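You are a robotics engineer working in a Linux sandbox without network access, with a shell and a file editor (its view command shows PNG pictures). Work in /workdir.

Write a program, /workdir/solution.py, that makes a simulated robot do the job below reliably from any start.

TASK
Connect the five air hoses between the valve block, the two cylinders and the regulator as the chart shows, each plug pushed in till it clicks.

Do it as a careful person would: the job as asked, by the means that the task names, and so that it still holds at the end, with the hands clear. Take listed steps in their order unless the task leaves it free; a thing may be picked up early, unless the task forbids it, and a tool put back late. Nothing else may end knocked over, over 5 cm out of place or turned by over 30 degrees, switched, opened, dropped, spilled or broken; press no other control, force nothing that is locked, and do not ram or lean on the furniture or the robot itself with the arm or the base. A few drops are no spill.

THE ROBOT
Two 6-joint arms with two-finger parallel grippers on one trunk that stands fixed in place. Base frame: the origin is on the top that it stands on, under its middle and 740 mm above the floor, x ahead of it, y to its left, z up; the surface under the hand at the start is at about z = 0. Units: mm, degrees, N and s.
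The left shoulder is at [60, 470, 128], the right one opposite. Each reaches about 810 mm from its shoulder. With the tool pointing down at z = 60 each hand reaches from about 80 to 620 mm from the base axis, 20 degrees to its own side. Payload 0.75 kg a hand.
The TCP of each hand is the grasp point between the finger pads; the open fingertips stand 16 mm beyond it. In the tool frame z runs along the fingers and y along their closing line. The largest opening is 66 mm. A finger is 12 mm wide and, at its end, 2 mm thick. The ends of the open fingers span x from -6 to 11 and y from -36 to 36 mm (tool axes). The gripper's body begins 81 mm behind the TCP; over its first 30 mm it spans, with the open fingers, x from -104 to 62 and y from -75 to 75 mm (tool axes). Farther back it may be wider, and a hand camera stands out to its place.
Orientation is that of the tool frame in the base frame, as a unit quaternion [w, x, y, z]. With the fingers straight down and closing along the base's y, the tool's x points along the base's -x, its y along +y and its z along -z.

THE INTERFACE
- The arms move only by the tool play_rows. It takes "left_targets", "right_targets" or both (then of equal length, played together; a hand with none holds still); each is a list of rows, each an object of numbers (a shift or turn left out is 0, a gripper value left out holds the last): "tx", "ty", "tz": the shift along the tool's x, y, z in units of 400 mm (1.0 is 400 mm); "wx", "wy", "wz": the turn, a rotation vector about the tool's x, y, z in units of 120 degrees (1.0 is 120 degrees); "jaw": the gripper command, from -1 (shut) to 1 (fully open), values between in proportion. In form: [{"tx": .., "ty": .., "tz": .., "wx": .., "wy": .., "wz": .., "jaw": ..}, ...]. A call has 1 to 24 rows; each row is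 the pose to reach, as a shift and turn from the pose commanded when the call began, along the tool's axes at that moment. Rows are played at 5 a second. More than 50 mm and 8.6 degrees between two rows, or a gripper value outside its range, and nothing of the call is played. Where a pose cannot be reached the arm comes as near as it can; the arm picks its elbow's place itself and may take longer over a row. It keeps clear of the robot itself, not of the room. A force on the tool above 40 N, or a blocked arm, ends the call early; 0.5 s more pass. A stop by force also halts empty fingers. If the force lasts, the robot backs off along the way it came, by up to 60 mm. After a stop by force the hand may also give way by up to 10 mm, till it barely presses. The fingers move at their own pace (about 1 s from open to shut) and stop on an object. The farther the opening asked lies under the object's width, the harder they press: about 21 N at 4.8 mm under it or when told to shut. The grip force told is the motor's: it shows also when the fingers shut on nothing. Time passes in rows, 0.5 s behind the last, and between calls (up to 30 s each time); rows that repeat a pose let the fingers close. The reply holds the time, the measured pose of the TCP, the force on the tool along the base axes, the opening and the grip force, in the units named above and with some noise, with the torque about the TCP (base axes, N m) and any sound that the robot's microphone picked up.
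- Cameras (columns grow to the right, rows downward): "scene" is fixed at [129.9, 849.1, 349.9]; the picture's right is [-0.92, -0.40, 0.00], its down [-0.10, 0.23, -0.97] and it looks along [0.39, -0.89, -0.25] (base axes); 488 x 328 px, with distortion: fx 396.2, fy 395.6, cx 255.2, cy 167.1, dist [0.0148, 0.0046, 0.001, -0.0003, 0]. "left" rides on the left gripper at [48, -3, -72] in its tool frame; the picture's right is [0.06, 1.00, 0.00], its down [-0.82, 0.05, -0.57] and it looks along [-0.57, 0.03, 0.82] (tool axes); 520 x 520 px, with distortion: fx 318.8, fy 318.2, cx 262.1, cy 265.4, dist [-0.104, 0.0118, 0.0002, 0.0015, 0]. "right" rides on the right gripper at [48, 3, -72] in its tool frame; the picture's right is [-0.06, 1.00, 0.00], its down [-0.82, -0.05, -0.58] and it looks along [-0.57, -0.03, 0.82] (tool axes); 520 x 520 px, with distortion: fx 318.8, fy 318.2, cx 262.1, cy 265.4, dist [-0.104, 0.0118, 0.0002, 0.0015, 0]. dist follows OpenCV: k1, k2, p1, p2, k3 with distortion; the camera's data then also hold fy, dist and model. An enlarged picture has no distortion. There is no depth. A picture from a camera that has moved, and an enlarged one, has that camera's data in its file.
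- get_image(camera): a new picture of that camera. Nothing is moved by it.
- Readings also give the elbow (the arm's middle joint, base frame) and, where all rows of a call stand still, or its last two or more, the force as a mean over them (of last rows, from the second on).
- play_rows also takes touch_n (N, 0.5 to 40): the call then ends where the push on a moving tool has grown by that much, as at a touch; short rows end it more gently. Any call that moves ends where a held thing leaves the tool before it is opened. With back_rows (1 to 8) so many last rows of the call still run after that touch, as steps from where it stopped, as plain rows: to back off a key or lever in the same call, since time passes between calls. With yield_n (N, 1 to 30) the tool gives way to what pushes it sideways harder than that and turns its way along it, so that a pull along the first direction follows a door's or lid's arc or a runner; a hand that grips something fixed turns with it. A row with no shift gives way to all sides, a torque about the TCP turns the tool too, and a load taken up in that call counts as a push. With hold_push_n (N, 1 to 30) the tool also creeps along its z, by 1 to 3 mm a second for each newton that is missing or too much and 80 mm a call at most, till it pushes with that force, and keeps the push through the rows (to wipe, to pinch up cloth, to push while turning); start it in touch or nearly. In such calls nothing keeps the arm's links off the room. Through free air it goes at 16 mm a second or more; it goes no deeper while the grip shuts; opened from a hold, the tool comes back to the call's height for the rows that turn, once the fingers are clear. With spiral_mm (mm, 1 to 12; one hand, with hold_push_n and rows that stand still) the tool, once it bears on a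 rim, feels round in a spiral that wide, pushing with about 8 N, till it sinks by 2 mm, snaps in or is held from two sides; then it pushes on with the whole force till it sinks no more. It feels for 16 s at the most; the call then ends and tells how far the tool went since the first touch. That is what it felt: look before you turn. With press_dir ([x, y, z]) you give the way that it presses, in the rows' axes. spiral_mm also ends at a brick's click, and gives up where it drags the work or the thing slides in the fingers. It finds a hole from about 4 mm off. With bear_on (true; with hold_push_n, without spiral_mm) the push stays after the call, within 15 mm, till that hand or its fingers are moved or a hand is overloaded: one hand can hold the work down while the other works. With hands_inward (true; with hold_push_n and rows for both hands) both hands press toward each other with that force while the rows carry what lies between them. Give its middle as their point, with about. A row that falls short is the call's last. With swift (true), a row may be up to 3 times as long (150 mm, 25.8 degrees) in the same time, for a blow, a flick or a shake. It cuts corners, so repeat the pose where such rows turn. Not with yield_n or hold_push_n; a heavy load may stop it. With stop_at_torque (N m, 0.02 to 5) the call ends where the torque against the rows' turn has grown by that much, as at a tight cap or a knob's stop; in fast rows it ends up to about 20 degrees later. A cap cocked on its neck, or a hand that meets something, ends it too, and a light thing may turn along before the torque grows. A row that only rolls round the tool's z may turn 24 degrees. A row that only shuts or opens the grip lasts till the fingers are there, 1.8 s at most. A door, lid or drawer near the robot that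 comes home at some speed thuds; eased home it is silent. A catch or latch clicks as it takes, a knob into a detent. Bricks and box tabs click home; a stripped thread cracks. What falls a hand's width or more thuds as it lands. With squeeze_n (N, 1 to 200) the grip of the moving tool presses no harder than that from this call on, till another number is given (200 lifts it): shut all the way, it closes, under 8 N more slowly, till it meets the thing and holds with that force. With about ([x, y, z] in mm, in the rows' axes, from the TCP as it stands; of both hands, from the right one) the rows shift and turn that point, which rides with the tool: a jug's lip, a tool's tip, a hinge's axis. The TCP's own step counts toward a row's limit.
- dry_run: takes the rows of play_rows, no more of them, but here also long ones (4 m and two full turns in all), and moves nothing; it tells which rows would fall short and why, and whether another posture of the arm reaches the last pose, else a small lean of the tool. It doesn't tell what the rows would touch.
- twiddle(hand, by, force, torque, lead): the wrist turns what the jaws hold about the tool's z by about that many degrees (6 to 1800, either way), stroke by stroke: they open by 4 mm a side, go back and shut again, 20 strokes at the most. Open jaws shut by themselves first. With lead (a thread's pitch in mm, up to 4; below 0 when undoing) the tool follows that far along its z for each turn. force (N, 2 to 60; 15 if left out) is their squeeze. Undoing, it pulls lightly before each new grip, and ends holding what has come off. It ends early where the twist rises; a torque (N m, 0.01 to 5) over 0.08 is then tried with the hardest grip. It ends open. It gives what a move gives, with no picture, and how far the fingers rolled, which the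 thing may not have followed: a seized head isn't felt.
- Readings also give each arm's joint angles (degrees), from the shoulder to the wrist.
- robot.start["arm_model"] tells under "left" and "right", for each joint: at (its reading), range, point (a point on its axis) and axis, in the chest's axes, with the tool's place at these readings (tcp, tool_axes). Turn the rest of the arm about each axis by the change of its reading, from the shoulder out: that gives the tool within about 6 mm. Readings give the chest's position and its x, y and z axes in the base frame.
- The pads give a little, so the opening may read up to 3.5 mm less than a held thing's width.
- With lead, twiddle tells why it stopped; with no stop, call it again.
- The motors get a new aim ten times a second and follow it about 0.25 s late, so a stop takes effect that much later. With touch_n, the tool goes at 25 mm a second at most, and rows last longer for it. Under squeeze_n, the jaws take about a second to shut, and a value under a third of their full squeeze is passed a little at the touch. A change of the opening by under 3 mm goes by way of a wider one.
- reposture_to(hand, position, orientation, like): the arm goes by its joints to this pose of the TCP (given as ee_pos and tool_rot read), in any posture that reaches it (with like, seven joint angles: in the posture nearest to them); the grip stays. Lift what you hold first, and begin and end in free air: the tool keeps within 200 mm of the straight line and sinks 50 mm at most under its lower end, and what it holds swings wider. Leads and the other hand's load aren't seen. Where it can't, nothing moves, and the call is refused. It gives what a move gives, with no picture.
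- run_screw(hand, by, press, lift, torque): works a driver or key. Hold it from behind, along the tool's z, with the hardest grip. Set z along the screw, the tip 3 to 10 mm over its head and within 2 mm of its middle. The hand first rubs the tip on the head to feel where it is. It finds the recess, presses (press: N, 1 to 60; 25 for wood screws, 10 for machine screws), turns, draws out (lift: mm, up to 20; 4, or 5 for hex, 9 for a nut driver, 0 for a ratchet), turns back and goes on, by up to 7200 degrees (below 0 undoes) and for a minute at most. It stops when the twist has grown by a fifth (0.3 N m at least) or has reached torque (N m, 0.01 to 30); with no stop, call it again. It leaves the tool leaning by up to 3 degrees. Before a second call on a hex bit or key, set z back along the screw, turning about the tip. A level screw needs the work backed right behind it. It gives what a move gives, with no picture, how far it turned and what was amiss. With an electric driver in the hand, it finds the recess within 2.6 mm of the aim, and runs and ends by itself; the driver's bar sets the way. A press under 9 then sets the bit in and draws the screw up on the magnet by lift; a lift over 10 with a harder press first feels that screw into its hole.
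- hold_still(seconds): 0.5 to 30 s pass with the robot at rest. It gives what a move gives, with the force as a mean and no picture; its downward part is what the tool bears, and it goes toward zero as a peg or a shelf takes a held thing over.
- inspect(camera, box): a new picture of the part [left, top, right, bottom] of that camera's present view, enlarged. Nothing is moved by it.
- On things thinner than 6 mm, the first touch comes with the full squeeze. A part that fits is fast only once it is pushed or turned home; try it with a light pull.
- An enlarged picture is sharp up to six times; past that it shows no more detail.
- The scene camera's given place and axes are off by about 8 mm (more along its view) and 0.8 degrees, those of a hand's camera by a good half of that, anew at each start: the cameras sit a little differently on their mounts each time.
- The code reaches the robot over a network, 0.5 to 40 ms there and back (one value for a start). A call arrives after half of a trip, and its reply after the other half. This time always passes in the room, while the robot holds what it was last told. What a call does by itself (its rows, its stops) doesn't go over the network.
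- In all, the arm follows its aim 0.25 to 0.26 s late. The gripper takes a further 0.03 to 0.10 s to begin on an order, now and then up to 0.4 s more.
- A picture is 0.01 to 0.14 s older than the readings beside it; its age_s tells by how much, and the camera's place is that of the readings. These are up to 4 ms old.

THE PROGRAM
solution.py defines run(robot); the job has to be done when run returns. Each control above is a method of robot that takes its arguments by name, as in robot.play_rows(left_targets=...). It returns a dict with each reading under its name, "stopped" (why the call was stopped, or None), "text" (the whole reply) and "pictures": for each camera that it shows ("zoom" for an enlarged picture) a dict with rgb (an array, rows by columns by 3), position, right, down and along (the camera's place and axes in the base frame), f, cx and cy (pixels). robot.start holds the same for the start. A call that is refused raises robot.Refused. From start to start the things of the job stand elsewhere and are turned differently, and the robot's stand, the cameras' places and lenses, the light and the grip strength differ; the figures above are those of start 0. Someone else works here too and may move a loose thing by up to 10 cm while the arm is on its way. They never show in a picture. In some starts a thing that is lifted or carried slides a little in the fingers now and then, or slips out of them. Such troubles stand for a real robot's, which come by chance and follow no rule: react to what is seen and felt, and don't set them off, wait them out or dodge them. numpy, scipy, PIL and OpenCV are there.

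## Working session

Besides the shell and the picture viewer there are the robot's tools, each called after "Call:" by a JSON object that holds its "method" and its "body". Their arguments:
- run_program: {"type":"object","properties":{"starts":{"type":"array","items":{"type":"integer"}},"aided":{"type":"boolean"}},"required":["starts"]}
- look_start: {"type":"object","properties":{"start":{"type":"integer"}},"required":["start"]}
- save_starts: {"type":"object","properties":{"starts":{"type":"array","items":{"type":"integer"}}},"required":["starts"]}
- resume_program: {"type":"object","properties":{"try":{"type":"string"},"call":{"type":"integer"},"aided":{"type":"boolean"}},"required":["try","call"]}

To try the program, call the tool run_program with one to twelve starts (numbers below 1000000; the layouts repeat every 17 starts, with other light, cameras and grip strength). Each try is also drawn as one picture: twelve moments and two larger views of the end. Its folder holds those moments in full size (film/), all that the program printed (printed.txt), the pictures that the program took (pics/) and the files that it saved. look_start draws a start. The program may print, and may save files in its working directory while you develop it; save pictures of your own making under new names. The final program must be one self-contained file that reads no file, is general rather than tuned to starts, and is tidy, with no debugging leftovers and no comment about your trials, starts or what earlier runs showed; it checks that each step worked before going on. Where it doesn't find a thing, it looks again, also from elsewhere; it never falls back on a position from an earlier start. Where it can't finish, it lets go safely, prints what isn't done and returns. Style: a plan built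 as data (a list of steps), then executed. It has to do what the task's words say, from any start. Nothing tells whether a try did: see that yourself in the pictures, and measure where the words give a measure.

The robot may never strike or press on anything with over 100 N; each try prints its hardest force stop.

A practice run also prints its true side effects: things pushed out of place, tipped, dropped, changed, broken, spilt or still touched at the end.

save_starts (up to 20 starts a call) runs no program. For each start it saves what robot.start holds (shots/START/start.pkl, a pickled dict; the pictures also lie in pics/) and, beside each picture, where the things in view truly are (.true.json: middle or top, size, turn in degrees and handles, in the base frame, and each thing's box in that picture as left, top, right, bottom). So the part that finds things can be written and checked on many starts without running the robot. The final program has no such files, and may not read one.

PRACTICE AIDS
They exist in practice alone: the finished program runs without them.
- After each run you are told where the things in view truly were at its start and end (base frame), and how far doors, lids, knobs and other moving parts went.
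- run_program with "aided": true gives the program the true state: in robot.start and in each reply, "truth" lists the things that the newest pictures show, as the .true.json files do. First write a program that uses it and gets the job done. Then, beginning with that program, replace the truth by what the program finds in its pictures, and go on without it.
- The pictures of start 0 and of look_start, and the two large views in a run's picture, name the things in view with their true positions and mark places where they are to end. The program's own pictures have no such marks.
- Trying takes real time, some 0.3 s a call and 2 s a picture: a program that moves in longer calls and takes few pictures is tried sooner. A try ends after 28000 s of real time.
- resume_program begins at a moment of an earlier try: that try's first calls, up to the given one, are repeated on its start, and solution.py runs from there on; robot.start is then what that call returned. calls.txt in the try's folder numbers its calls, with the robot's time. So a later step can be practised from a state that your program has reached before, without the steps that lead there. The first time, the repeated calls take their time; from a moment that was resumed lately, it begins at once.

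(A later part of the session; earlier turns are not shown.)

```bash
cd /workdir; cat dev/p3_arm.py dev/p4_plugs.py
```

```text
# ---------------------------------------------------------------- moving an arm

FULL_OPENING = 66.0
TRAVEL_HEIGHT = 95.0


class Setback(Exception):
    """A step did not work out; it may be tried again."""


def backed(pose, distance):
    """The pose drawn back along the fingers."""
    return Pose(pose.p - pose.R[:, 2] * distance, pose.R)


def shifted(pose, shift):
    return Pose(pose.p + shift, pose.R)


def raised(pose):
    return backed(pose, max(TRAVEL_HEIGHT - pose.p[2], 0.0) / -pose.R[2, 2])


def steps_between(a, b, millimetres, degrees):
    angle = np.degrees(np.linalg.norm(to_rotvec(a.R.T @ b.R)))
    return int(np.ceil(max(np.linalg.norm(b.p - a.p) / millimetres, angle / degrees, 0.1) - 0.01))


class Arm:
    """One arm, moved in true (calibrated) coordinates.

    `q` holds the joints' measured angles, `goal` where they should be and `aim` what they were told;
    `bias` is what their aims need against the load that the hand now bears.
    """
    # How far friction lets each joint trail its aim, while its angle grows and while it shrinks.
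    TRAIL = np.radians([[0.15, 0.42, 0.25, 0.2, 0.2, 0.15], [0.15, 0.85, 0.22, 0.15, 0.15, 0.15]])
    MOST_BIAS = np.radians([2.2, 1.0, 1.0, 2.0, 1.5, 2.5])
    STIFFNESS = np.array([190.0, 300.0, 300.0, 60.0, 100.0, 40.0])  # N m per radian, as pushes reckon with it

    def __init__(self, robot, side):
        self.robot, self.side, self.sign = robot, side, SIDES[side]
        self.kinematics = Kinematics(robot.start, side)
        self.chain = self.kinematics.chain
        self.jaw, self.heard, self.held, self.eye, self.parked = 1.0, "", None, None, False
        self.take(robot.start)
        self.aim, self.goal, self.bias = self.q, self.q, np.zeros(6)

    def take(self, reply):
        self.q = self.chain.inverse(read_pose(reply, self.side))
        self.width = float(reply[self.side + "_grip_width"])
        self.time, self.readings = float(reply["time_s"]), reply[self.side + "_joint angles"]
        self.heard += str(reply.get("heard") or "")

    @property
    def pose(self):
        return self.kinematics.tool(self.q)

    @property
    def target(self):
        return self.kinematics.tool(self.goal)

    def juts_out(self, q):
        """Whether the elbow stands far behind the arm's foot or outside of it, where a wall may be."""
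        return q[1] < 0 and (q[1] < np.radians(-14) or self.sign * np.sin(q[0]) * np.sin(q[1]) * self.chain.upper > 22)

    def upright(self, pose):
        """The pose, moved away from the arm's foot till the elbow does not jut out."""
        q = self.kinematics.joints(pose)
        return self.upright(shifted(pose, 3 * heading(np.degrees(q[0])))) if self.juts_out(q) else pose

    def strain(self, pose):
        """How awkward a pose is; infinite if the arm is not to take it."""
        q = self.kinematics.joints(pose)
        _, lean, elbow, fore, wrist, hand = np.degrees(q)
        if self.juts_out(q) or not (lean < 78 and 28 < elbow < 150 and 17 < wrist < 122
                                    and max(abs(fore), abs(hand)) < 160 and abs(pose.p[1]) < 540):
            return np.inf
        excess = np.array([-lean / 10, (55 - elbow) / 12, (33 - wrist) / 10, (abs(hand) - 110) / 30])
        return np.sum(np.maximum(excess, 0) ** 2)

    def order(self, control, **arguments):
        """Calls one of the robot's controls that moves this arm."""
        try:
            reply = getattr(self.robot, control)(**arguments)
        except self.robot.Refused as refusal:
            self.goal = self.aim
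            raise Setback(str(refusal)) from refusal
        self.take(reply)
        if reply["stopped"]:
            self.aim, self.goal, self.bias = self.q, self.q, np.zeros(6)
            raise Setback(reply["stopped"])

    def send(self, aims):
        """Plays joint aims as rows."""
        self.parked, way = False, [self.chain.forward(self.aim)]
        for pose in map(self.chain.forward, aims):
            count = steps_between(way[-1], pose, 45.0, 8.0)
            way += [blend(way[-1], pose, (i + 1) / count) for i in range(count)]
        for first in range(0, len(way) - 1, 24):
            here, rows = way[first], []
            for p, R in way[first + 1:first + 25]:
                values = np.r_[here.R.T @ (p - here.p) / 400, np.degrees(to_rotvec(here.R.T @ R)) / 120, self.jaw]
                rows.append(dict(zip(("tx", "ty", "tz", "wx", "wy", "wz", "jaw"), map(float, values))))
            self.order("play_rows", **{self.side + "_targets": rows})
            self.aim = self.chain.inverse(way[first + len(rows)])

    def reset_aim(self):
        """Tells the goal in absolute terms: rows go by the robot's own aim, which strays where one falls short."""
        p, R = self.chain.forward(self.goal)
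        self.order("reposture_to", hand=self.side, position=p.tolist(), like=[float(angle) for angle in self.readings],
                   orientation=np.roll(Rotation.from_matrix(R).as_quat(), 1).tolist())
        self.aim = self.goal

    def way_through(self, poses, step):
        """Joint angles along straight lines through the poses."""
        here, way = self.target, []
        for pose in poses:
            count = steps_between(here, pose, step, 6.0)
            way += [self.kinematics.joints(self.upright(blend(here, pose, (i + 1) / count))) for i in range(count)]
            here = pose
        for q in way:
            q[1:3] += max(np.radians(20) - q[2], 0) * np.array([-0.5, 1])  # never quite stretched
        return way

    def aim_for(self, q, before):
        share = np.clip((q - before) / np.radians(0.06), -1, 1)
        return q + self.bias + share * np.where(share > 0, *self.TRAIL)

    def move(self, *poses, step=30.0, rest=0):
        way = self.way_through(poses, step)
        aims = [self.aim_for(q, before) for q, before in zip(way, [self.q] + way)]
        self.goal = way[-1]
        self.send(aims + aims[-1:] * rest)

    def travel(self, pose):
        """Goes to a pose by a way that keeps above the hoses, and comes to rest there."""
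        near = np.linalg.norm(pose.p - self.target.p) < 25
        self.bias = np.zeros(6)
        self.move(*([pose] if near else [raised(self.target), raised(pose), pose]), rest=1)
        if steps_between(self.pose, self.target, 10.0, 2.2) > 1:
            self.reset_aim()
        if steps_between(self.pose, self.target, 20.0, 4.0) > 1:
            self.relax()
            raise Setback(f"the {self.side} arm did not get where it was sent")

    def creep(self, pose, step, tolerance, free=0 * UP):
        """Goes to a pose step by step, making up for what the joints lag; tells how far off it ends.

        Along the direction `free` it may be held back.
        """
        way = self.way_through([pose], step)
        for i, q in enumerate(way + way[-1:] * 4):
            self.goal = q
            self.send([self.aim_for(q, self.q)] * 2)
            off = self.target.p - self.pose.p
            allowed = free * (off @ free)
            lag = q - self.q - np.linalg.solve(self.chain.jacobian(q), np.r_[allowed, 0, 0, 0])
            self.bias = np.clip(self.bias + 0.55 * lag, -self.MOST_BIAS, self.MOST_BIAS)
            miss = np.linalg.norm(off - allowed)
            if i >= len(way) - 1 and miss < tolerance or i > 1 and miss > 11:
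                break
        return miss

    def push(self, pose, point, force):
        """Aims beyond a pose by as much as makes the soft joints put a force on a point at the tool."""
        wrench = np.r_[force, np.cross(point - self.pose.p, force)] / 1000
        self.goal = self.kinematics.joints(pose)
        self.send([self.aim_for(self.goal, self.q) + self.chain.jacobian(self.q).T @ wrench / self.STIFFNESS] * 3)

    def relax(self):
        self.goal, self.bias = self.q, np.zeros(6)
        self.send([self.q] * 2)

    def grip(self, opening, rows=1):
        self.jaw = float(np.clip(2 * opening / FULL_OPENING - 1, -1, 1))
        self.send([self.aim] * rows)

    def park(self):
        if not self.parked:
            self.travel(Pose(np.array([300.0, self.sign * 400.0, 220.0]), tool_axes(0, 0)))
            self.parked = True

    def look(self, box=None):
        if box is None:
            picture = self.robot.get_image(camera=self.side)["pictures"][self.side]
        else:
            picture = self.robot.inspect(camera=self.side, box=list(box))["pictures"]["zoom"]
        return View(picture, self.kinematics)

    def see(self):
        return Sight(self.look(), self.eye)


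# ---------------------------------------------------------------- seeing plugs

SLEEVE_RADIUS, SLEEVE_HALF, SLEEVE_ROUNDING = 8.4, 13.4, 1.2
FERRULE_RADIUS, FERRULE_END, HOSE_RADIUS = 4.8, -23.5, 3.0
PLUG_TIP = 26.0  # from the sleeve's middle to the end of the stem
LYING_HEIGHT = 8.5
TRACE_STEP = 6.0
# Each colour's shares of red, green and blue, taking the table as grey.
HUES = {"yellow": (0.50, 0.40, 0.10), "red": (0.61, 0.20, 0.19), "green": (0.23, 0.49, 0.28),
        "blue": (0.18, 0.29, 0.53)}

Plug = namedtuple("Plug", "colour p axis")  # the sleeve's middle and the way that the stem points
Outline = namedtuple("Outline", "pixels normals shown scale")


class Eye:
    """What stays the same in a hand camera's pictures: the table's colour and the open fingers."""

    def __init__(self, views):
        light = np.percentile([view.rgb.max(2) for view in views], 75, axis=0)
        near = np.concatenate([view.rgb[:190:4, ::4].reshape(-1, 3) for view in views])
        self.table = np.median(near, axis=0).astype(np.float32)
        dark = cv2.morphologyEx((light < 0.55 * self.table.max()).astype(np.uint8), cv2.MORPH_OPEN, np.ones((5, 5)))
        _, labels, stats, _ = cv2.connectedComponentsWithStats(dark)
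        fingers = np.zeros_like(dark)
        for label in 1 + np.flatnonzero(stats[1:, cv2.CC_STAT_AREA] > 4000):
            cv2.fillConvexPoly(fingers, cv2.convexHull(np.argwhere(labels == label)[:, ::-1].astype(np.int32)), 1)
        self.fingers = cv2.dilate(fingers, np.ones((7, 7))) > 0

    def likeness(self, view, colour, open_fingers=True):
        """How much (0 to 1) each pixel has of a hose's colour; not-a-number on the open fingers."""
        image = cv2.GaussianBlur(view.rgb.astype(np.float32), (0, 0), view.focal[0] / 500) / self.table + 0.03
        level = image.mean(2)
        tint = image / (3 * level[..., None]) - 1 / 3
        if colour == "black":
            neutral = np.clip((0.13 - np.linalg.norm(tint, axis=2)) / 0.04, 0, 1)
            likeness = neutral * np.clip(-np.log(level) / 1.2, -0.2, 1.3)
        else:
            hue = np.array(HUES[colour], np.float32) - 1 / 3
            along = tint @ hue / (hue @ hue)
            across = np.linalg.norm(tint - along[..., None] * hue, axis=2) / np.linalg.norm(hue)
            likeness = np.clip((along - 0.1) / 0.75, 0, 1) * np.clip((0.25 + 0.3 * along - across) / 0.15, 0, 1)
        return np.where(self.fingers & open_fingers, np.nan, likeness).astype(np.float32)


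def disk(width):
    return cv2.getStructuringElement(cv2.MORPH_ELLIPSE, (int(width) // 2 * 2 + 1,) * 2)


class Sight:
    """A view of the table with the fingers open, taken apart by the hoses' colours."""

    def __init__(self, view, eye):
        self.view, self.unseen = view, np.where(eye.fingers, np.nan, 0).astype(np.float32)
        self.scale = view.focal[0] / (1.1 * view.pose.p[2])  # px per mm, about
        self.likeness = {colour: eye.likeness(view, colour) for colour in CHART}
        self.hoses = {colour: np.nan_to_num(self.likeness[colour]) for colour in CHART}
        dark = cv2.morphologyEx(self.hoses["black"], cv2.MORPH_CLOSE, disk(4 * self.scale))
        dark = np.clip(cv2.morphologyEx(dark, cv2.MORPH_TOPHAT, np.ones((int(30 * self.scale),) * 2)) / 0.4 - 0.6, 0, 1)
        coloured = np.max([self.hoses[colour] for colour in HUES], axis=0)
        shaded = np.clip(2.5 * cv2.dilate(coloured, disk(9 * self.scale)) - 0.5, 0, 1)
        self.hoses["black"] = dark * (1 - shaded)
        self.cover = {colour: np.max([dark] + [self.hoses[other] for other in HUES if other != colour], axis=0)
                      for colour in HUES}  # what may hide a hose
        self.cover["black"] = shaded
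        self.unbroken = dict(self.hoses, black=dark)
        self.odds = {}  # above zero in the middle of a hose, far below on the bare table
        for colour, cover in self.cover.items():
            there = cv2.GaussianBlur(self.hoses[colour], (0, 0), 1.5 * self.scale) - 0.4
            self.odds[colour] = np.where(there > 0, there, there * (2.5 - 2.4 * cover)) + self.unseen


def direction(yaw, pitch):
    yaw, pitch = np.radians(yaw), np.radians(pitch)
    return np.stack([np.cos(yaw) * np.cos(pitch), np.sin(yaw) * np.cos(pitch), np.sin(pitch) + 0 * yaw], -1)


def angles_of(axis):
    return yaw_of(axis), float(np.degrees(np.arcsin(axis[2])))


def outline(view, p, axis):
    """Where a plug's colour ends in a view: points, their outward normals, which show, px per mm."""
    p, axis = p[..., None, :], axis[..., None, :]
    apart = view.pose.p - p
    along = np.sum(apart * axis, -1, keepdims=True)
    across = apart - along * axis
    distance = np.linalg.norm(across, axis=-1, keepdims=True)
    near, side = across / distance, np.cross(axis, across / distance)
    radius, half = SLEEVE_RADIUS - SLEEVE_ROUNDING, SLEEVE_HALF - SLEEVE_ROUNDING
    flank, arc = np.arccos(np.minimum(SLEEVE_RADIUS / distance, 1)), np.radians(np.linspace(-70, 70, 8))[:, None]
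    parts = []  # place along the axis, radius, angle round it, rim or not, colour inside (1) or outside, shown
    for way in (1, -1):
        faces = way * along > half
        parts += [(np.linspace(-0.9, 0.9, 8)[:, None] * half, radius, way * flank, False, 1, True),
                  (way * half, radius, arc + np.pi * faces, True, 1, ~faces | (np.abs(arc) > 0.7)),
                  (FERRULE_END - np.array([[2.0], [4.0], [6.0]]), HOSE_RADIUS, way * np.pi / 2, False, 1, True)]
    parts += [(-SLEEVE_HALF, FERRULE_RADIUS, arc[1:-1], True, -1, -along > SLEEVE_HALF + 0.25 * distance),
              (FERRULE_END, HOSE_RADIUS, arc[2:-2], True, 1, along < distance)]
    columns = []
    for place, size, angle, is_rim, way, shown in parts:
        middle, radial = p + place * axis, near * np.cos(angle) + side * np.sin(angle)
        point = middle + size * radial
        pixel = view.project(point)
        tangent = view.project(point + 0.1 * (np.cross(axis, radial) if is_rim else axis)) - pixel
        normal = unit(tangent[..., ::-1] * [1, -1] + 1e-9)
        within = p if size == radius else middle - way * axis * 4 * is_rim
        normal *= -way * np.sign(np.sum(normal * (view.project(within) - pixel), -1, keepdims=True))
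        if size == radius:
            pixel = pixel + normal * SLEEVE_ROUNDING * view.focal[0] / view.depth(point)[..., None]
        columns.append((pixel, normal, np.broadcast_to(shown, pixel.shape[:-1] + (1,))))
    pixels, normals, shown = (np.concatenate(column, -2) for column in zip(*columns))
< truncated lines 308-345 >
...all.sum(1)
    found = edge.shown & (fall.sum(1) > 0.003) & (drop.max(1) > 0.1)
    if image.ndim == 2:
        found &= profile[np.arange(len(best)), best] > 0.3
    return edge._replace(pixels=edge.pixels + place[:, None] * edge.normals, shown=found)


def fit_plug(sights, guess, priors, reaches=(2.5, 1.3, 1.0)):
    """Fits a plug to its edges in (view, likeness) pairs; gives it and each view's share of outline."""
    x = np.r_[guess.p, angles_of(guess.axis), 0.0]  # the last is the blur's swelling of the outline, px

    def outlines(x):
        return [outline(view, x[:3], direction(*x[3:5])) for view, _ in sights]

    def misses(x):
        return [(np.sum((edge.pixels - seen.pixels) * seen.normals, 1) + x[5])[seen.shown]
                / max(0.15 * edge.scale.item(), 0.35) for edge, seen in zip(outlines(x), edges)]

    def residuals(x):
        return np.concatenate([priors(x[:3], direction(*x[3:5])), [x[5] / 0.3], *misses(x)])

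    for reach in reaches:
        edges = [find_edges(likeness, edge, reach) for (_, likeness), edge in zip(sights, outlines(x))]
        x = robust_fit(residuals, x, 1e-3, 2, len(priors(guess.p, guess.axis)) + 1, 3 * reach)
    shares = [np.sum(np.abs(miss) < 3) / edge.shown.sum() for miss, edge in zip(misses(x), outlines(x))]
    return Plug(guess.colour, x[:3], direction(*x[3:5])), shares


def near_plug(guess, height_leeway, tilt_leeway):
    """What is known of a plug beforehand: that it is near a guess."""
    def priors(p, axis):
        return np.r_[(p - guess.p) / [10, 10, height_leeway], (axis - guess.axis) / [0.5, 0.5, tilt_leeway]]
    return priors


def sleeve_pixels(sight, colour):
    """Pixels where the colour is about as thick as a sleeve, the thickest first."""
    view, blobs = sight.view, []
    for level, gap in ((0.75, 0), (0.55, 0), (0.35, 0), (0.55, 10)):
        mask = cv2.morphologyEx((sight.likeness[colour] > level).astype(np.uint8), cv2.MORPH_CLOSE, disk(gap * sight.scale))
        thickness = cv2.distanceTransform(mask, cv2.DIST_L2, 5)
        peaks = np.argwhere((thickness >= 2.5) & (thickness == cv2.dilate(thickness, np.ones((7, 7)))))
        depths = view.depth(view.on_level(peaks[:, ::-1], LYING_HEIGHT))
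        radii = thickness[tuple(peaks.T)] * depths / view.focal[0]
        likely = (radii > 4.2) & (radii < 18) & (depths < 480)
        blobs.append(peaks[likely][np.argsort(-radii[likely]), ::-1])
    return np.concatenate(blobs)


def filling(sight, colour, p, axis, shifts=0.0):
    """How well (up to 1) a plug's sleeve is filled with the colour, and its steel ferrule is not."""
    side = unit(np.cross(axis, sight.view.pose.p - p))
    near = np.cross(side, axis)

    def pixels(places, widths, radius):
        points = np.stack([p + along * axis + across * side + radius * near for along in places for across in widths], -2)
        return sight.view.project(points) + shifts

    on_sleeve, on_ferrule = pixels((-9, -3, 3, 9), (-5, 0, 5), 6.0), pixels((-17, -19, -21), (-1.5, 1.5), 3.5)
    sleeve = np.nan_to_num(sample(sight.likeness[colour], on_sleeve))
    ferrule = np.nan_to_num(sample(sight.likeness[colour], on_ferrule), nan=0.5)
    bare = np.clip((sleeve.mean(-1) - ferrule.mean(-1)) / 0.4, 0.2, 1)
    hidden = np.nan_to_num(sample(sight.cover[colour], on_sleeve))
    return np.clip(np.maximum(sleeve / 0.4, 0.8 * hidden), 0, 1).mean(-1) ** 2 * bare


def confirm_plug(sights, guess, priors):
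    """Fits a plug to the sights; gives it and, for each of them, how sure (up to 1) it is there."""
    plug, shares = fit_plug([(sight.view, sight.likeness[guess.colour]) for sight in sights], guess, priors)
    sureness = []
    for sight, share in zip(sights, shares):
        edge = outline(sight.view, plug.p, plug.axis)
        inside = (edge.pixels - edge.normals * edge.scale * 1.5)[edge.shown]
        hidden = np.mean((sample(sight.cover[plug.colour], inside) > 0.6) & (sample(sight.likeness[plug.colour], inside) < 0.3))
        sureness.append(min(share / max(1 - hidden, 0.65), 1.0) * filling(sight, plug.colour, plug.p, plug.axis))
    return plug, sureness


def trace_hose(sights, colour, start, way, length, highest):
    """Follows a hose from a point on it as far as it shows; gives its points and how well it showed."""
    turns = np.array([(yaw, pitch) for yaw in (-20, -10, -4, 0, 4, 10, 20) for pitch in (-8, 0, 8)], float)
    bending = np.sum((turns / [36, 25]) ** 2, axis=1)
    paths, angles, scores = start[None, None], np.array([angles_of(way)]), np.zeros(1)
    best = (paths[0], 0.0)
    for _ in range(int(length / TRACE_STEP)):
        angles = (angles[:, None] + turns).reshape(-1, 2)
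        before = np.repeat(np.arange(len(paths)), len(turns))
        points = paths[before, -1] + TRACE_STEP * direction(*angles.T)
        angles[(points[:, 2] < HOSE_RADIUS) | (points[:, 2] > highest), 1] = 0.0
        points[:, 2] = np.clip(points[:, 2], HOSE_RADIUS, highest)
        odds = np.array([sample(sight.odds[colour], sight.view.project(points)) for sight in sights])
        gains = np.nansum(odds, 0) / np.sqrt(np.maximum(np.isfinite(odds).sum(0), 1)) - 0.03
        scores = (scores[:, None] - bending).ravel() + gains - points[:, 2] / 600 - (angles[:, 1] / 70) ** 2
        order = np.argsort(-scores)[:2500]
        _, first = np.unique(np.round(np.c_[points, angles][order] / [2, 2, 4, 10, 16]), axis=0, return_index=True)
        kept = order[np.sort(first)[:300]]
        paths, angles, scores = np.concatenate([paths[before[kept]], points[kept, None]], 1), angles[kept], scores[kept]
        if scores[0] > best[1]:
            best = (paths[0], scores[0])
        elif scores[0] < best[1] - 8:
            break
    return best


def trace_from(sights, plug, length, highest=110.0):
    return trace_hose(sights, plug.colour, plug.p + FERRULE_END * plug.axis, -plug.axis, length, highest)


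def facing_forward(sights, plug):
    """The plug, turned so that it points away from its hose, and how well (up to 1) that hose shows."""
    both = [plug, plug._replace(axis=-plug.axis)]
    showing = [trace_from(sights, plug, 48.0, plug.p[2] + 10)[1] / 3 for plug in both]
    best = int(showing[1] > showing[0] + 0.2 * plug.axis[0])
    return both[best], min(showing[best], 1.0)


def find_plugs(sight, colour, bench):
    """The loose plugs of a colour in a sight, on the table or raised, each with how sure it is."""
    view, found = sight.view, []
    shifts = np.array([(x, y, 0) for x in np.arange(-10.5, 11, 1.5) for y in np.arange(-10.5, 11, 1.5)])
    axes, pixels = direction(np.arange(-180, 180, 7.5), 0.0), sleeve_pixels(sight, colour)
    for height, leeways, doubt in ((LYING_HEIGHT, (0.3, 0.005), 0.0), (35.0, (8.0, 0.1), 0.12)):
        places, tried = view.on_level(pixels, height), []
        for place in places[bench.may_lie(places) & bench.in_sight(places, view.pose.p)]:
            if len(tried) == 20 or any(np.linalg.norm(place - other) < 8 for other in tried):
                continue
            if any(sureness > 0.75 and np.linalg.norm(view.project(plug.p) - view.project(place)) < 15 * sight.scale
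                   for plug, sureness in found):
                continue
            tried.append(place)
            moved = (view.project(place + shifts) - view.project(place))[:, None, None]
            middles = np.broadcast_to(place, axes.shape)
            scores = (agreement(sight.likeness[colour], outline(view, middles, axes), moved)
                      * filling(sight, colour, middles, axes, moved))
            i, j = np.unravel_index(scores.argmax(), scores.shape)
            if scores[i, j] < 0.22:
                continue
            guess, hose = facing_forward([sight], Plug(colour, place + shifts[i], axes[j]))
            if bench.has_room_for(guess) and scores[i, j] + 0.3 * hose > 0.35:
                plug, (sureness,) = confirm_plug([sight], guess, near_plug(guess, *leeways))
                sureness = sureness * (0.7 + 0.3 * hose) - doubt
                if sureness > 0.35 and plug.p[2] > LYING_HEIGHT - 3:
                    found.append((plug, sureness))
    return best_apart(found, lambda p: view.on_level(view.project(p), LYING_HEIGHT))


def best_apart(found, place=lambda p: p):
    """Of (plug, sureness, ...) entries, the best one at each place, the best first."""
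    found = sorted(found, key=lambda entry: -entry[1])
    return [entry for i, entry in enumerate(found)
            if all(np.linalg.norm(place(entry[0].p) - place(other[0].p)) > 15 for other in found[:i])]


def locate_plug(sights, view, seen):
    """Places a plug that was seen in one view by all sights; gives it and how sure it is."""
    heights, tilts = (values.ravel() for values in np.meshgrid(np.arange(LYING_HEIGHT, 80, 2.5), np.arange(-40, 41, 8)))
    ray = seen.p - view.pose.p
    places = view.pose.p + np.outer((heights - view.pose.p[2]) / ray[2], ray)
    upright = unit(np.cross(np.cross(seen.axis, ray), seen.axis))  # turning toward this keeps the look in that view
    axes = np.outer(np.cos(np.radians(tilts)), seen.axis) + np.outer(np.sin(np.radians(tilts)), upright)
    scores = np.mean([agreement(sight.likeness[seen.colour], outline(sight.view, places, axes)) for sight in sights], 0)
    best = (scores - 0.1 * np.abs(axes[:, 2])).argmax()
    guess, _ = facing_forward(sights, Plug(seen.colour, places[best], axes[best]))
    plug, sureness = confirm_plug(sights, guess, near_plug(guess, 2.0, 0.04))
    return plug, np.mean(sorted(sureness)[-2:])


def find_held_plug(view, eye, expected):
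    """Measures the plug between the fingers; gives it and the share seen of its outline."""
    likeness = eye.likeness(view, expected.colour, open_fingers=False)
    colours = np.log(view.rgb.astype(np.float32) + 25)
    image = colours if expected.colour == "black" else likeness  # where black shines, it is not dark
    x, y, z = view.tool.R.T
    middle = expected.p - y * ((expected.p - view.tool.p) @ y)
    flat = unit(expected.axis - y * (expected.axis @ y))

    def scores(places, axes):
        edge = outline(view, places, axes)
        return (alignment(colours, edge) + 0.3 * agreement(likeness, edge)
                - 0.008 * np.linalg.norm(places - middle, axis=1) - 0.2 * np.linalg.norm(axes - flat, axis=1))

    def priors(p, axis):
        return np.r_[(p - middle) @ y / 0.5, axis @ y / 0.01, (p - guess.p) / 3, (axis - guess.axis) / 0.1]

    steps, tilts = np.arange(-11.0, 12.0), np.radians(np.arange(-30, 31, 3))
    across, along, tilt = (values.reshape(-1, 1) for values in np.meshgrid(steps, steps, tilts))
    places, axes = middle + across * x + along * z, flat * np.cos(tilt) + np.cross(y, flat) * np.sin(tilt)
    rough, fits = scores(places, axes), []
    for _ in range(4):
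        guess = Plug(expected.colour, places[rough.argmax()], axes[rough.argmax()])
        rough[np.linalg.norm(places - guess.p, axis=1) < 2.5] = -np.inf
        plug, (share,) = fit_plug([(view, image)], guess, priors, (1.4, 0.9, 0.6))
        fits.append((plug, share))
    return max(fits, key=lambda fit: scores(fit[0].p[None], fit[0].axis[None]).item())


def find_seated_plug(sight, colour, port, inward):
    """How deep a plug of the colour is in a port, and how sure it is there."""
    depths = np.arange(-2.0, 17.0)
    places = port + np.outer(depths - PLUG_TIP, inward)
    axes = np.broadcast_to(inward, places.shape)
    guess = Plug(colour, places[agreement(sight.likeness[colour], outline(sight.view, places, axes)).argmax()], inward)

    def priors(p, axis):
        return np.r_[np.cross(p - port, inward) / 0.5, (axis - inward) / 0.02, (p - guess.p) @ inward / 5]

    plug, (sureness,) = confirm_plug([sight], guess, priors)
    return (plug.p - port) @ inward + PLUG_TIP, sureness


def paint_over(image, view, start, end, radius, value):
    """Sets the pixels that show a cylinder."""
    axis = unit(end - start)
    side = unit(np.cross(UP, axis))
    angles = np.radians(np.arange(0, 360, 30))[:, None]
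    ring = radius * (side * np.cos(angles) + np.cross(axis, side) * np.sin(angles))
    points = np.concatenate([start + ring, end + ring])
    if view.depth(points).min() > 20:
        cv2.fillConvexPoly(image, cv2.convexHull(np.round(view.project(points)).astype(np.int32)), value)


def find_crossings(sights, hoses):
    """Where two traced hoses cross: (upper colour, lower colour, place). The upper one shows unbroken."""
    def showing(colour, points):
        values = [sample(cv2.dilate(sight.unbroken[colour], disk(3)) + sight.unseen, sight.view.project(points)).min()
                  for sight in sights]
        return np.minimum(values, 0.7)

    fine = [(colour, np.linspace(points[:-1], points[1:], 4, endpoint=False, axis=1).reshape(-1, 3)) for colour, points in hoses]
    crossings = []
    for (first, a), (second, b) in combinations(fine, 2):
        apart = np.linalg.norm(a[:, None, :2] - b[:, :2], axis=2)
        if first == second or not apart.size:
            continue
        count, labels = cv2.connectedComponents((apart < 9).astype(np.uint8))
        for i, j in (np.nonzero(labels == label) for label in range(1, count)):
            lead = np.nansum(showing(first, a[np.unique(i)]) - showing(second, b[np.unique(j)]))
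            if apart[i, j].min() < 3 and abs(lead) > 0.25:
                crossings.append(((first, second) if lead > 0 else (second, first)) + (a[i].mean(0),))
    return crossings


class Clutter:
    """Whatever the sights show round a plug, apart from that plug and the beginning of its hose."""

    def __init__(self, sights, plug, hose):
        self.layers = []
        for sight in sights:
            layers = {colour: np.clip(sight.hoses[colour] / 0.15 - 2.3, 0, 1) for colour in CHART}
            for layer in (layers[plug.colour], layers["black"]):
                paint_over(layer, sight.view, plug.p - 15 * plug.axis, plug.p + 15 * plug.axis, SLEEVE_RADIUS + 2, 0.0)
                paint_over(layer, sight.view, plug.p - 30 * plug.axis, plug.p + PLUG_TIP * plug.axis, 6.5, 0.0)
            for start, end in zip(hose[:-2], hose[2:]):
                paint_over(layers[plug.colour], sight.view, start, end, 6.0, 0.0)
            self.layers.append((sight.view, [layer + sight.unseen for layer in layers.values()]))

    def share(self, p, axis, length, width, heights):
        """How much of a level patch is taken at any of some heights; what is out of sight counts a little."""
        along, across = np.meshgrid(np.linspace(-0.5, 0.5, 9) * length, np.linspace(-0.5, 0.5, 17) * width)
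        flat = unit(axis * [1, 1, 0])
        patch = p * [1, 1, 0] + along[..., None] * flat + across[..., None] * np.cross(UP, flat)
        points = patch[..., None, :] + np.outer(heights, UP)
        seen = [[sample(layer, view.project(points)) for layer in layers] for view, layers in self.layers]
        return np.nan_to_num(np.fmin.reduce(seen, axis=0).max(0), nan=0.08).max(-1).mean()
```

```bash
cd /workdir; cat dev/p5_plan.py
```

```text
# ---------------------------------------------------------------- choosing poses

# Boxes round the bench's devices, its chart and its side wall: (behind the ports' faces, leftward from port 3, up).
BODIES = np.array([[(20, -128, 0), (84, 128, 82)], [(30, -128, 0), (74, 128, 128)],
                   [(20, 165, 0), (72, 330, 82)], [(20, -330, 0), (72, -160, 82)],
                   [(20, -425, 0), (66, -375, 158)], [(8, -422, 75), (66, -378, 125)],
                   [(125, -700, 0), (400, 700, 420)], [(-700, -800, 0), (400, -605, 900)]], float)
PORT_BOX = np.array([[(0, -12, 33), (20, 12, 57)]])
SEATED_PLUG = np.array([[(-27, -8.5, 36.5), (0, 8.5, 53.5)], [(-42, -5, 40), (0, 5, 50)]])

HOME_DEPTH, LATCHED_DEPTH = 13.3, 10.2  # how far a latched stem is in its port, and the least that it may seem
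OPENING = {"sleeve": 26.0, "ferrule": 22.0, "hose": 18.0}
ON_SLEEVE = -2.0  # where the fingers take a plug, from its sleeve's middle
TIP_HEIGHT = 2.0  # of the lowest fingertip over the table
HOVER = 70.0

# Points on the hand, in the tool's frame: where it pinches, the fingers opened for a plug, the body.
PINCH = np.array([2.5, 0.0, 12.0])


def finger_span(z):
    """The least and the greatest x, and the greatest y, of the fingers at the tool's z."""
    return (np.interp(z, [-58, 0, 16], [-31, -6.5, -2]), np.interp(z, [-58, 0, 16], [32, 12.5, 8]),
            np.interp(z, [-48, -32, -16, 16], [42, 38, 31, 15]))


FINGERS = np.array([(x, y, z) for z in np.linspace(16, -72, 12) for x in np.linspace(*finger_span(z)[:2], 4)
                    for y in np.linspace(-1, 1, 6) * finger_span(z)[2]])
BODY = np.array([(x, y, z) for x in np.linspace(-104, 62, 8) for y in np.linspace(-75, 75, 7) for z in (-81, -111)])

Hold = namedtuple("Hold", "kind p axis behind")  # a place to take, so far behind the sleeve's middle
Grasp = namedtuple("Grasp", "arm hold pose")


class Bench:
    """The bench's place, as the calibration has it, and which of its ports are connected."""

    def __init__(self, calibration):
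        self.calibration = calibration
        self.connected = set()

    @property
    def inward(self):
        return heading(self.calibration.bench[2])

    def port(self, name):
        return self.calibration.port(name)

    def seated(self, colour, port, depth=HOME_DEPTH):
        return Plug(colour, self.port(port) + self.inward * (depth - PLUG_TIP), self.inward)

    def open_ports(self, colour):
        return sorted(set(CHART[colour]) - self.connected, key=PORT_ROW.get)

    def local(self, points):
        x, y, yaw = self.calibration.bench
        return (points - [x, y, 0.0]) @ turn(2, np.radians(yaw))

    def place(self, local):
        x, y, yaw = self.calibration.bench
        return np.asarray(local, float) @ turn(2, np.radians(yaw)).T + [x, y, 0.0]

    def gap(self, points, boxes=None):
        """How far each point is from the nearest of some boxes, or else device, port or connected plug."""
        if boxes is None:
            boxes = np.concatenate([BODIES] + [PORT_BOX + [0, y, 0] for y in PORT_ROW.values()]
                                   + [SEATED_PLUG + [0, PORT_ROW[port], 0] for port in self.connected])
        local = self.local(points)[..., None, :]
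        outside = np.maximum(np.maximum(boxes[:, 0] - local, local - boxes[:, 1]), 0)
        return np.sqrt(np.sum(outside ** 2, axis=-1).min(-1))

    def clears(self, pose, margin):
        body = pose.p + BODY @ pose.R.T
        return (min(self.gap(body).min(), body[:, 2].min() - 20) > max(margin, 6)
                and self.gap(pose.p + FINGERS @ pose.R.T).min() > margin)

    def spares_hoses(self, pose):
        """Whether the fingers need bend no connected hose sharply where it leaves its plug."""
        stub = [42.0, 0, 0] + direction(np.array([-22.0, 0.0, 22.0]), 0.0)[:, None] * np.arange(6.0, 46, 6)[:, None]
        for port in self.connected:
            x, y, z = np.moveaxis((self.place([0, PORT_ROW[port], PORT_HEIGHT] - stub) - pose.p) @ pose.R, -1, 0)
            least, most, half = finger_span(z)
            if ((z < 16) & (least < x) & (x < most) & (np.abs(y) < half)).any(1).all():
                return False
        return True

    def may_lie(self, points):
        return ((self.gap(points) > 3) & (self.local(points)[..., 0] < 50)
                & (points[..., 0] > 110) & (np.abs(points[..., 1]) < 640))

    def in_sight(self, points, camera):
        way = points[:, None] + unit(camera - points)[:, None] * np.arange(10.0, 130, 10)[:, None]
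        return self.gap(way, BODIES).min(-1) > 0

    def has_room_for(self, plug):
        """Whether a plug is outside the devices, with its hose leading out in front of them."""
        return self.gap(plug.p + 18 * plug.axis, BODIES) > 0 and self.local(plug.p - 45 * plug.axis)[0] < -12


def cheapest(options, allowed=lambda choice: True):
    """The least costly allowed one of (cost, choice) pairs; (infinity, None) if there is none."""
    possible = sorted((option for option in options if option[0] < np.inf), key=lambda option: option[0])
    return next((option for option in possible if allowed(option[1])), (np.inf, None))


def grasp_pose(point, axis, pitch, roll, sink):
    """The fingertips on both sides of a point of a plug or hose, `sink` lower where the table allows."""
    R = tool_axes(yaw_of(axis), pitch, roll)
    p = point - R @ PINCH - sink * UP
    return Pose(p + UP * max(TIP_HEIGHT - p[2] - (FINGERS @ R[2]).min(), 0), R)


def plan_grasp(arm, bench, hold):
    """The cost and the pose of the best way to take hold of a plug or hose."""
    axis = -hold.axis if hold.kind != "sleeve" and abs(yaw_of(hold.axis)) > 100 else hold.axis
    tilt, options = angles_of(axis)[1], []
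    for pitch in range(10, 56, 5):
        for roll in (0, 6, -6, 12, -12):
            pose = grasp_pose(hold.p, axis, pitch, roll, 4.0 * (hold.kind == "hose"))
            if hold.kind != "sleeve" or 17 < pitch - tilt < 43:
                options.append((arm.strain(pose) + 0.3 * arm.strain(arm.upright(backed(pose, HOVER)))
                                + (roll / 7) ** 2 + ((pitch - 30 - 0.7 * tilt) / 8) ** 2, pose))
    return cheapest(options, lambda pose: bench.clears(pose, 2.5) and bench.spares_hoses(pose))


def holds_along(plug, hose):
    """The places where a plug and its traced hose may be taken, from the sleeve back."""
    holds = []
    if plug is not None:
        holds += [Hold("sleeve", plug.p + ON_SLEEVE * plug.axis, plug.axis, 0.0),
                  Hold("ferrule", plug.p - 21.5 * plug.axis, plug.axis, 21.5)]
    return holds + [Hold("hose", hose[i], unit(hose[i - 2] - hose[i + 2]), i * TRACE_STEP - FERRULE_END)
                    for i in range(2, min(len(hose) - 2, 24), 2)]


def crowding(clutter, hold):
    """What the things cost that are beside a hold, and a little of that for those above it."""
    width, z = OPENING[hold.kind] + 7, hold.p[2]
    return (25 * clutter.share(hold.p, hold.axis, 18, width, [max(z - 5, HOSE_RADIUS), z + 1, z + 7])
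            + 7 * clutter.share(hold.p - 12 * hold.axis, hold.axis, 30, width, z + np.arange(13, 50, 6)))


def lies_under(clutter, plug):
    """Whether a hose passes over a plug's front, so that lifting the plug would scoop it up."""
    return clutter.share(plug.p + 12 * plug.axis, plug.axis, 50, 24, plug.p[2] + np.arange(4, 50, 5)) > 0.04


def in_tool(tool, plug):
    return plug._replace(p=(plug.p - tool.p) @ tool.R, axis=plug.axis @ tool.R)


def in_room(tool, held):
    return held._replace(p=tool.p + tool.R @ held.p, axis=tool.R @ held.axis)


def holding(held, plug, roll):
    """The tool's pose that puts a held plug at the place of `plug`, whose axis is level."""
    side = unit(np.array([0.0, 1.0, 0.0]) - held.axis * held.axis[1]) * -np.sign(held.axis[0])
    frame = np.array([held.axis, side, np.cross(held.axis, side)])
    R = turn(2, np.radians(yaw_of(plug.axis))) @ turn(0, np.radians(roll)) @ frame
    return Pose(plug.p - R @ held.p, R)


def plan_holding(arm, bench, held, plug, most_roll):
    """The cost and the roll of the best way to hold a plug at a place."""
    rolls = -arm.sign * np.arange(0, most_roll + 1, 6)
    return cheapest([(arm.strain(holding(held, plug, roll)) + (roll / 14) ** 2, roll) for roll in rolls],
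                    lambda roll: bench.clears(holding(held, plug, roll), 1.0))


def plan_insertion(arm, bench, held, port):
    return plan_holding(arm, bench, held, bench.seated(held.colour, port), 30)


def plan_view(arm, bench, spot, distance, yaw):
    """The cost and the pose of a steep view of a spot, best from the given heading."""
    options = []
    for turned in range(-60, 61, 20):
        for pitch in (-12, 0, 10, 20, 30, 40):
            for roll in (-24, -12, 0, 12, 24):
                R = tool_axes(turned, pitch, -arm.sign * roll)
                pose = Pose(spot - R @ [-0.1 * distance, 0.0, distance], R)
                if pose.p[0] > 170 and bench.local(pose.p)[0] < -20:
                    options.append((arm.strain(pose) + (pitch / 15) ** 2 + (roll / 12) ** 2
                                    + (wrap(turned - yaw) / 30) ** 2, pose))
    return cheapest(options, lambda pose: bench.clears(pose, 20))


def plan_clear_place(arm, bench, hold, port, clutter, least):
    """A free place for the held part of a hose, such that its plug faces the bench in the open."""
    yaw = yaw_of(hold.axis)
    axis = heading(yaw - np.clip(wrap(yaw - yaw_of(bench.inward)), -50, 50) * 0.8)
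    ahead, heights = min(hold.behind, 60.0), np.arange(HOSE_RADIUS, 50, 7)
    best, options = bench.port(port) - 110 * bench.inward, []
    for distance in np.arange(least, 140.0, 22.0):
        for way in direction(np.arange(0.0, 360.0, 22.5), 0.0):
            after = np.r_[hold.p[:2], hold.p[2] if hold.p[2] < LYING_HEIGHT else LYING_HEIGHT] + distance * way + 2 * UP
            plug = after + ahead * axis
            if bench.local(plug)[0] < -65 and after[0] > 200:
                options.append((10 * clutter.share(plug, axis, 50, 50, heights) + distance / 200
                                + 3 * clutter.share((hold.p + after) / 2, way, distance, 20, heights[:3])
                                + np.linalg.norm(plug - best) / 250 + 0.4 * way @ hold.axis,
                                arm.held._replace(p=after, axis=axis)))
    return cheapest(options, lambda place: plan_holding(arm, bench, arm.held, place, 12)[0] < np.inf)[1]
```

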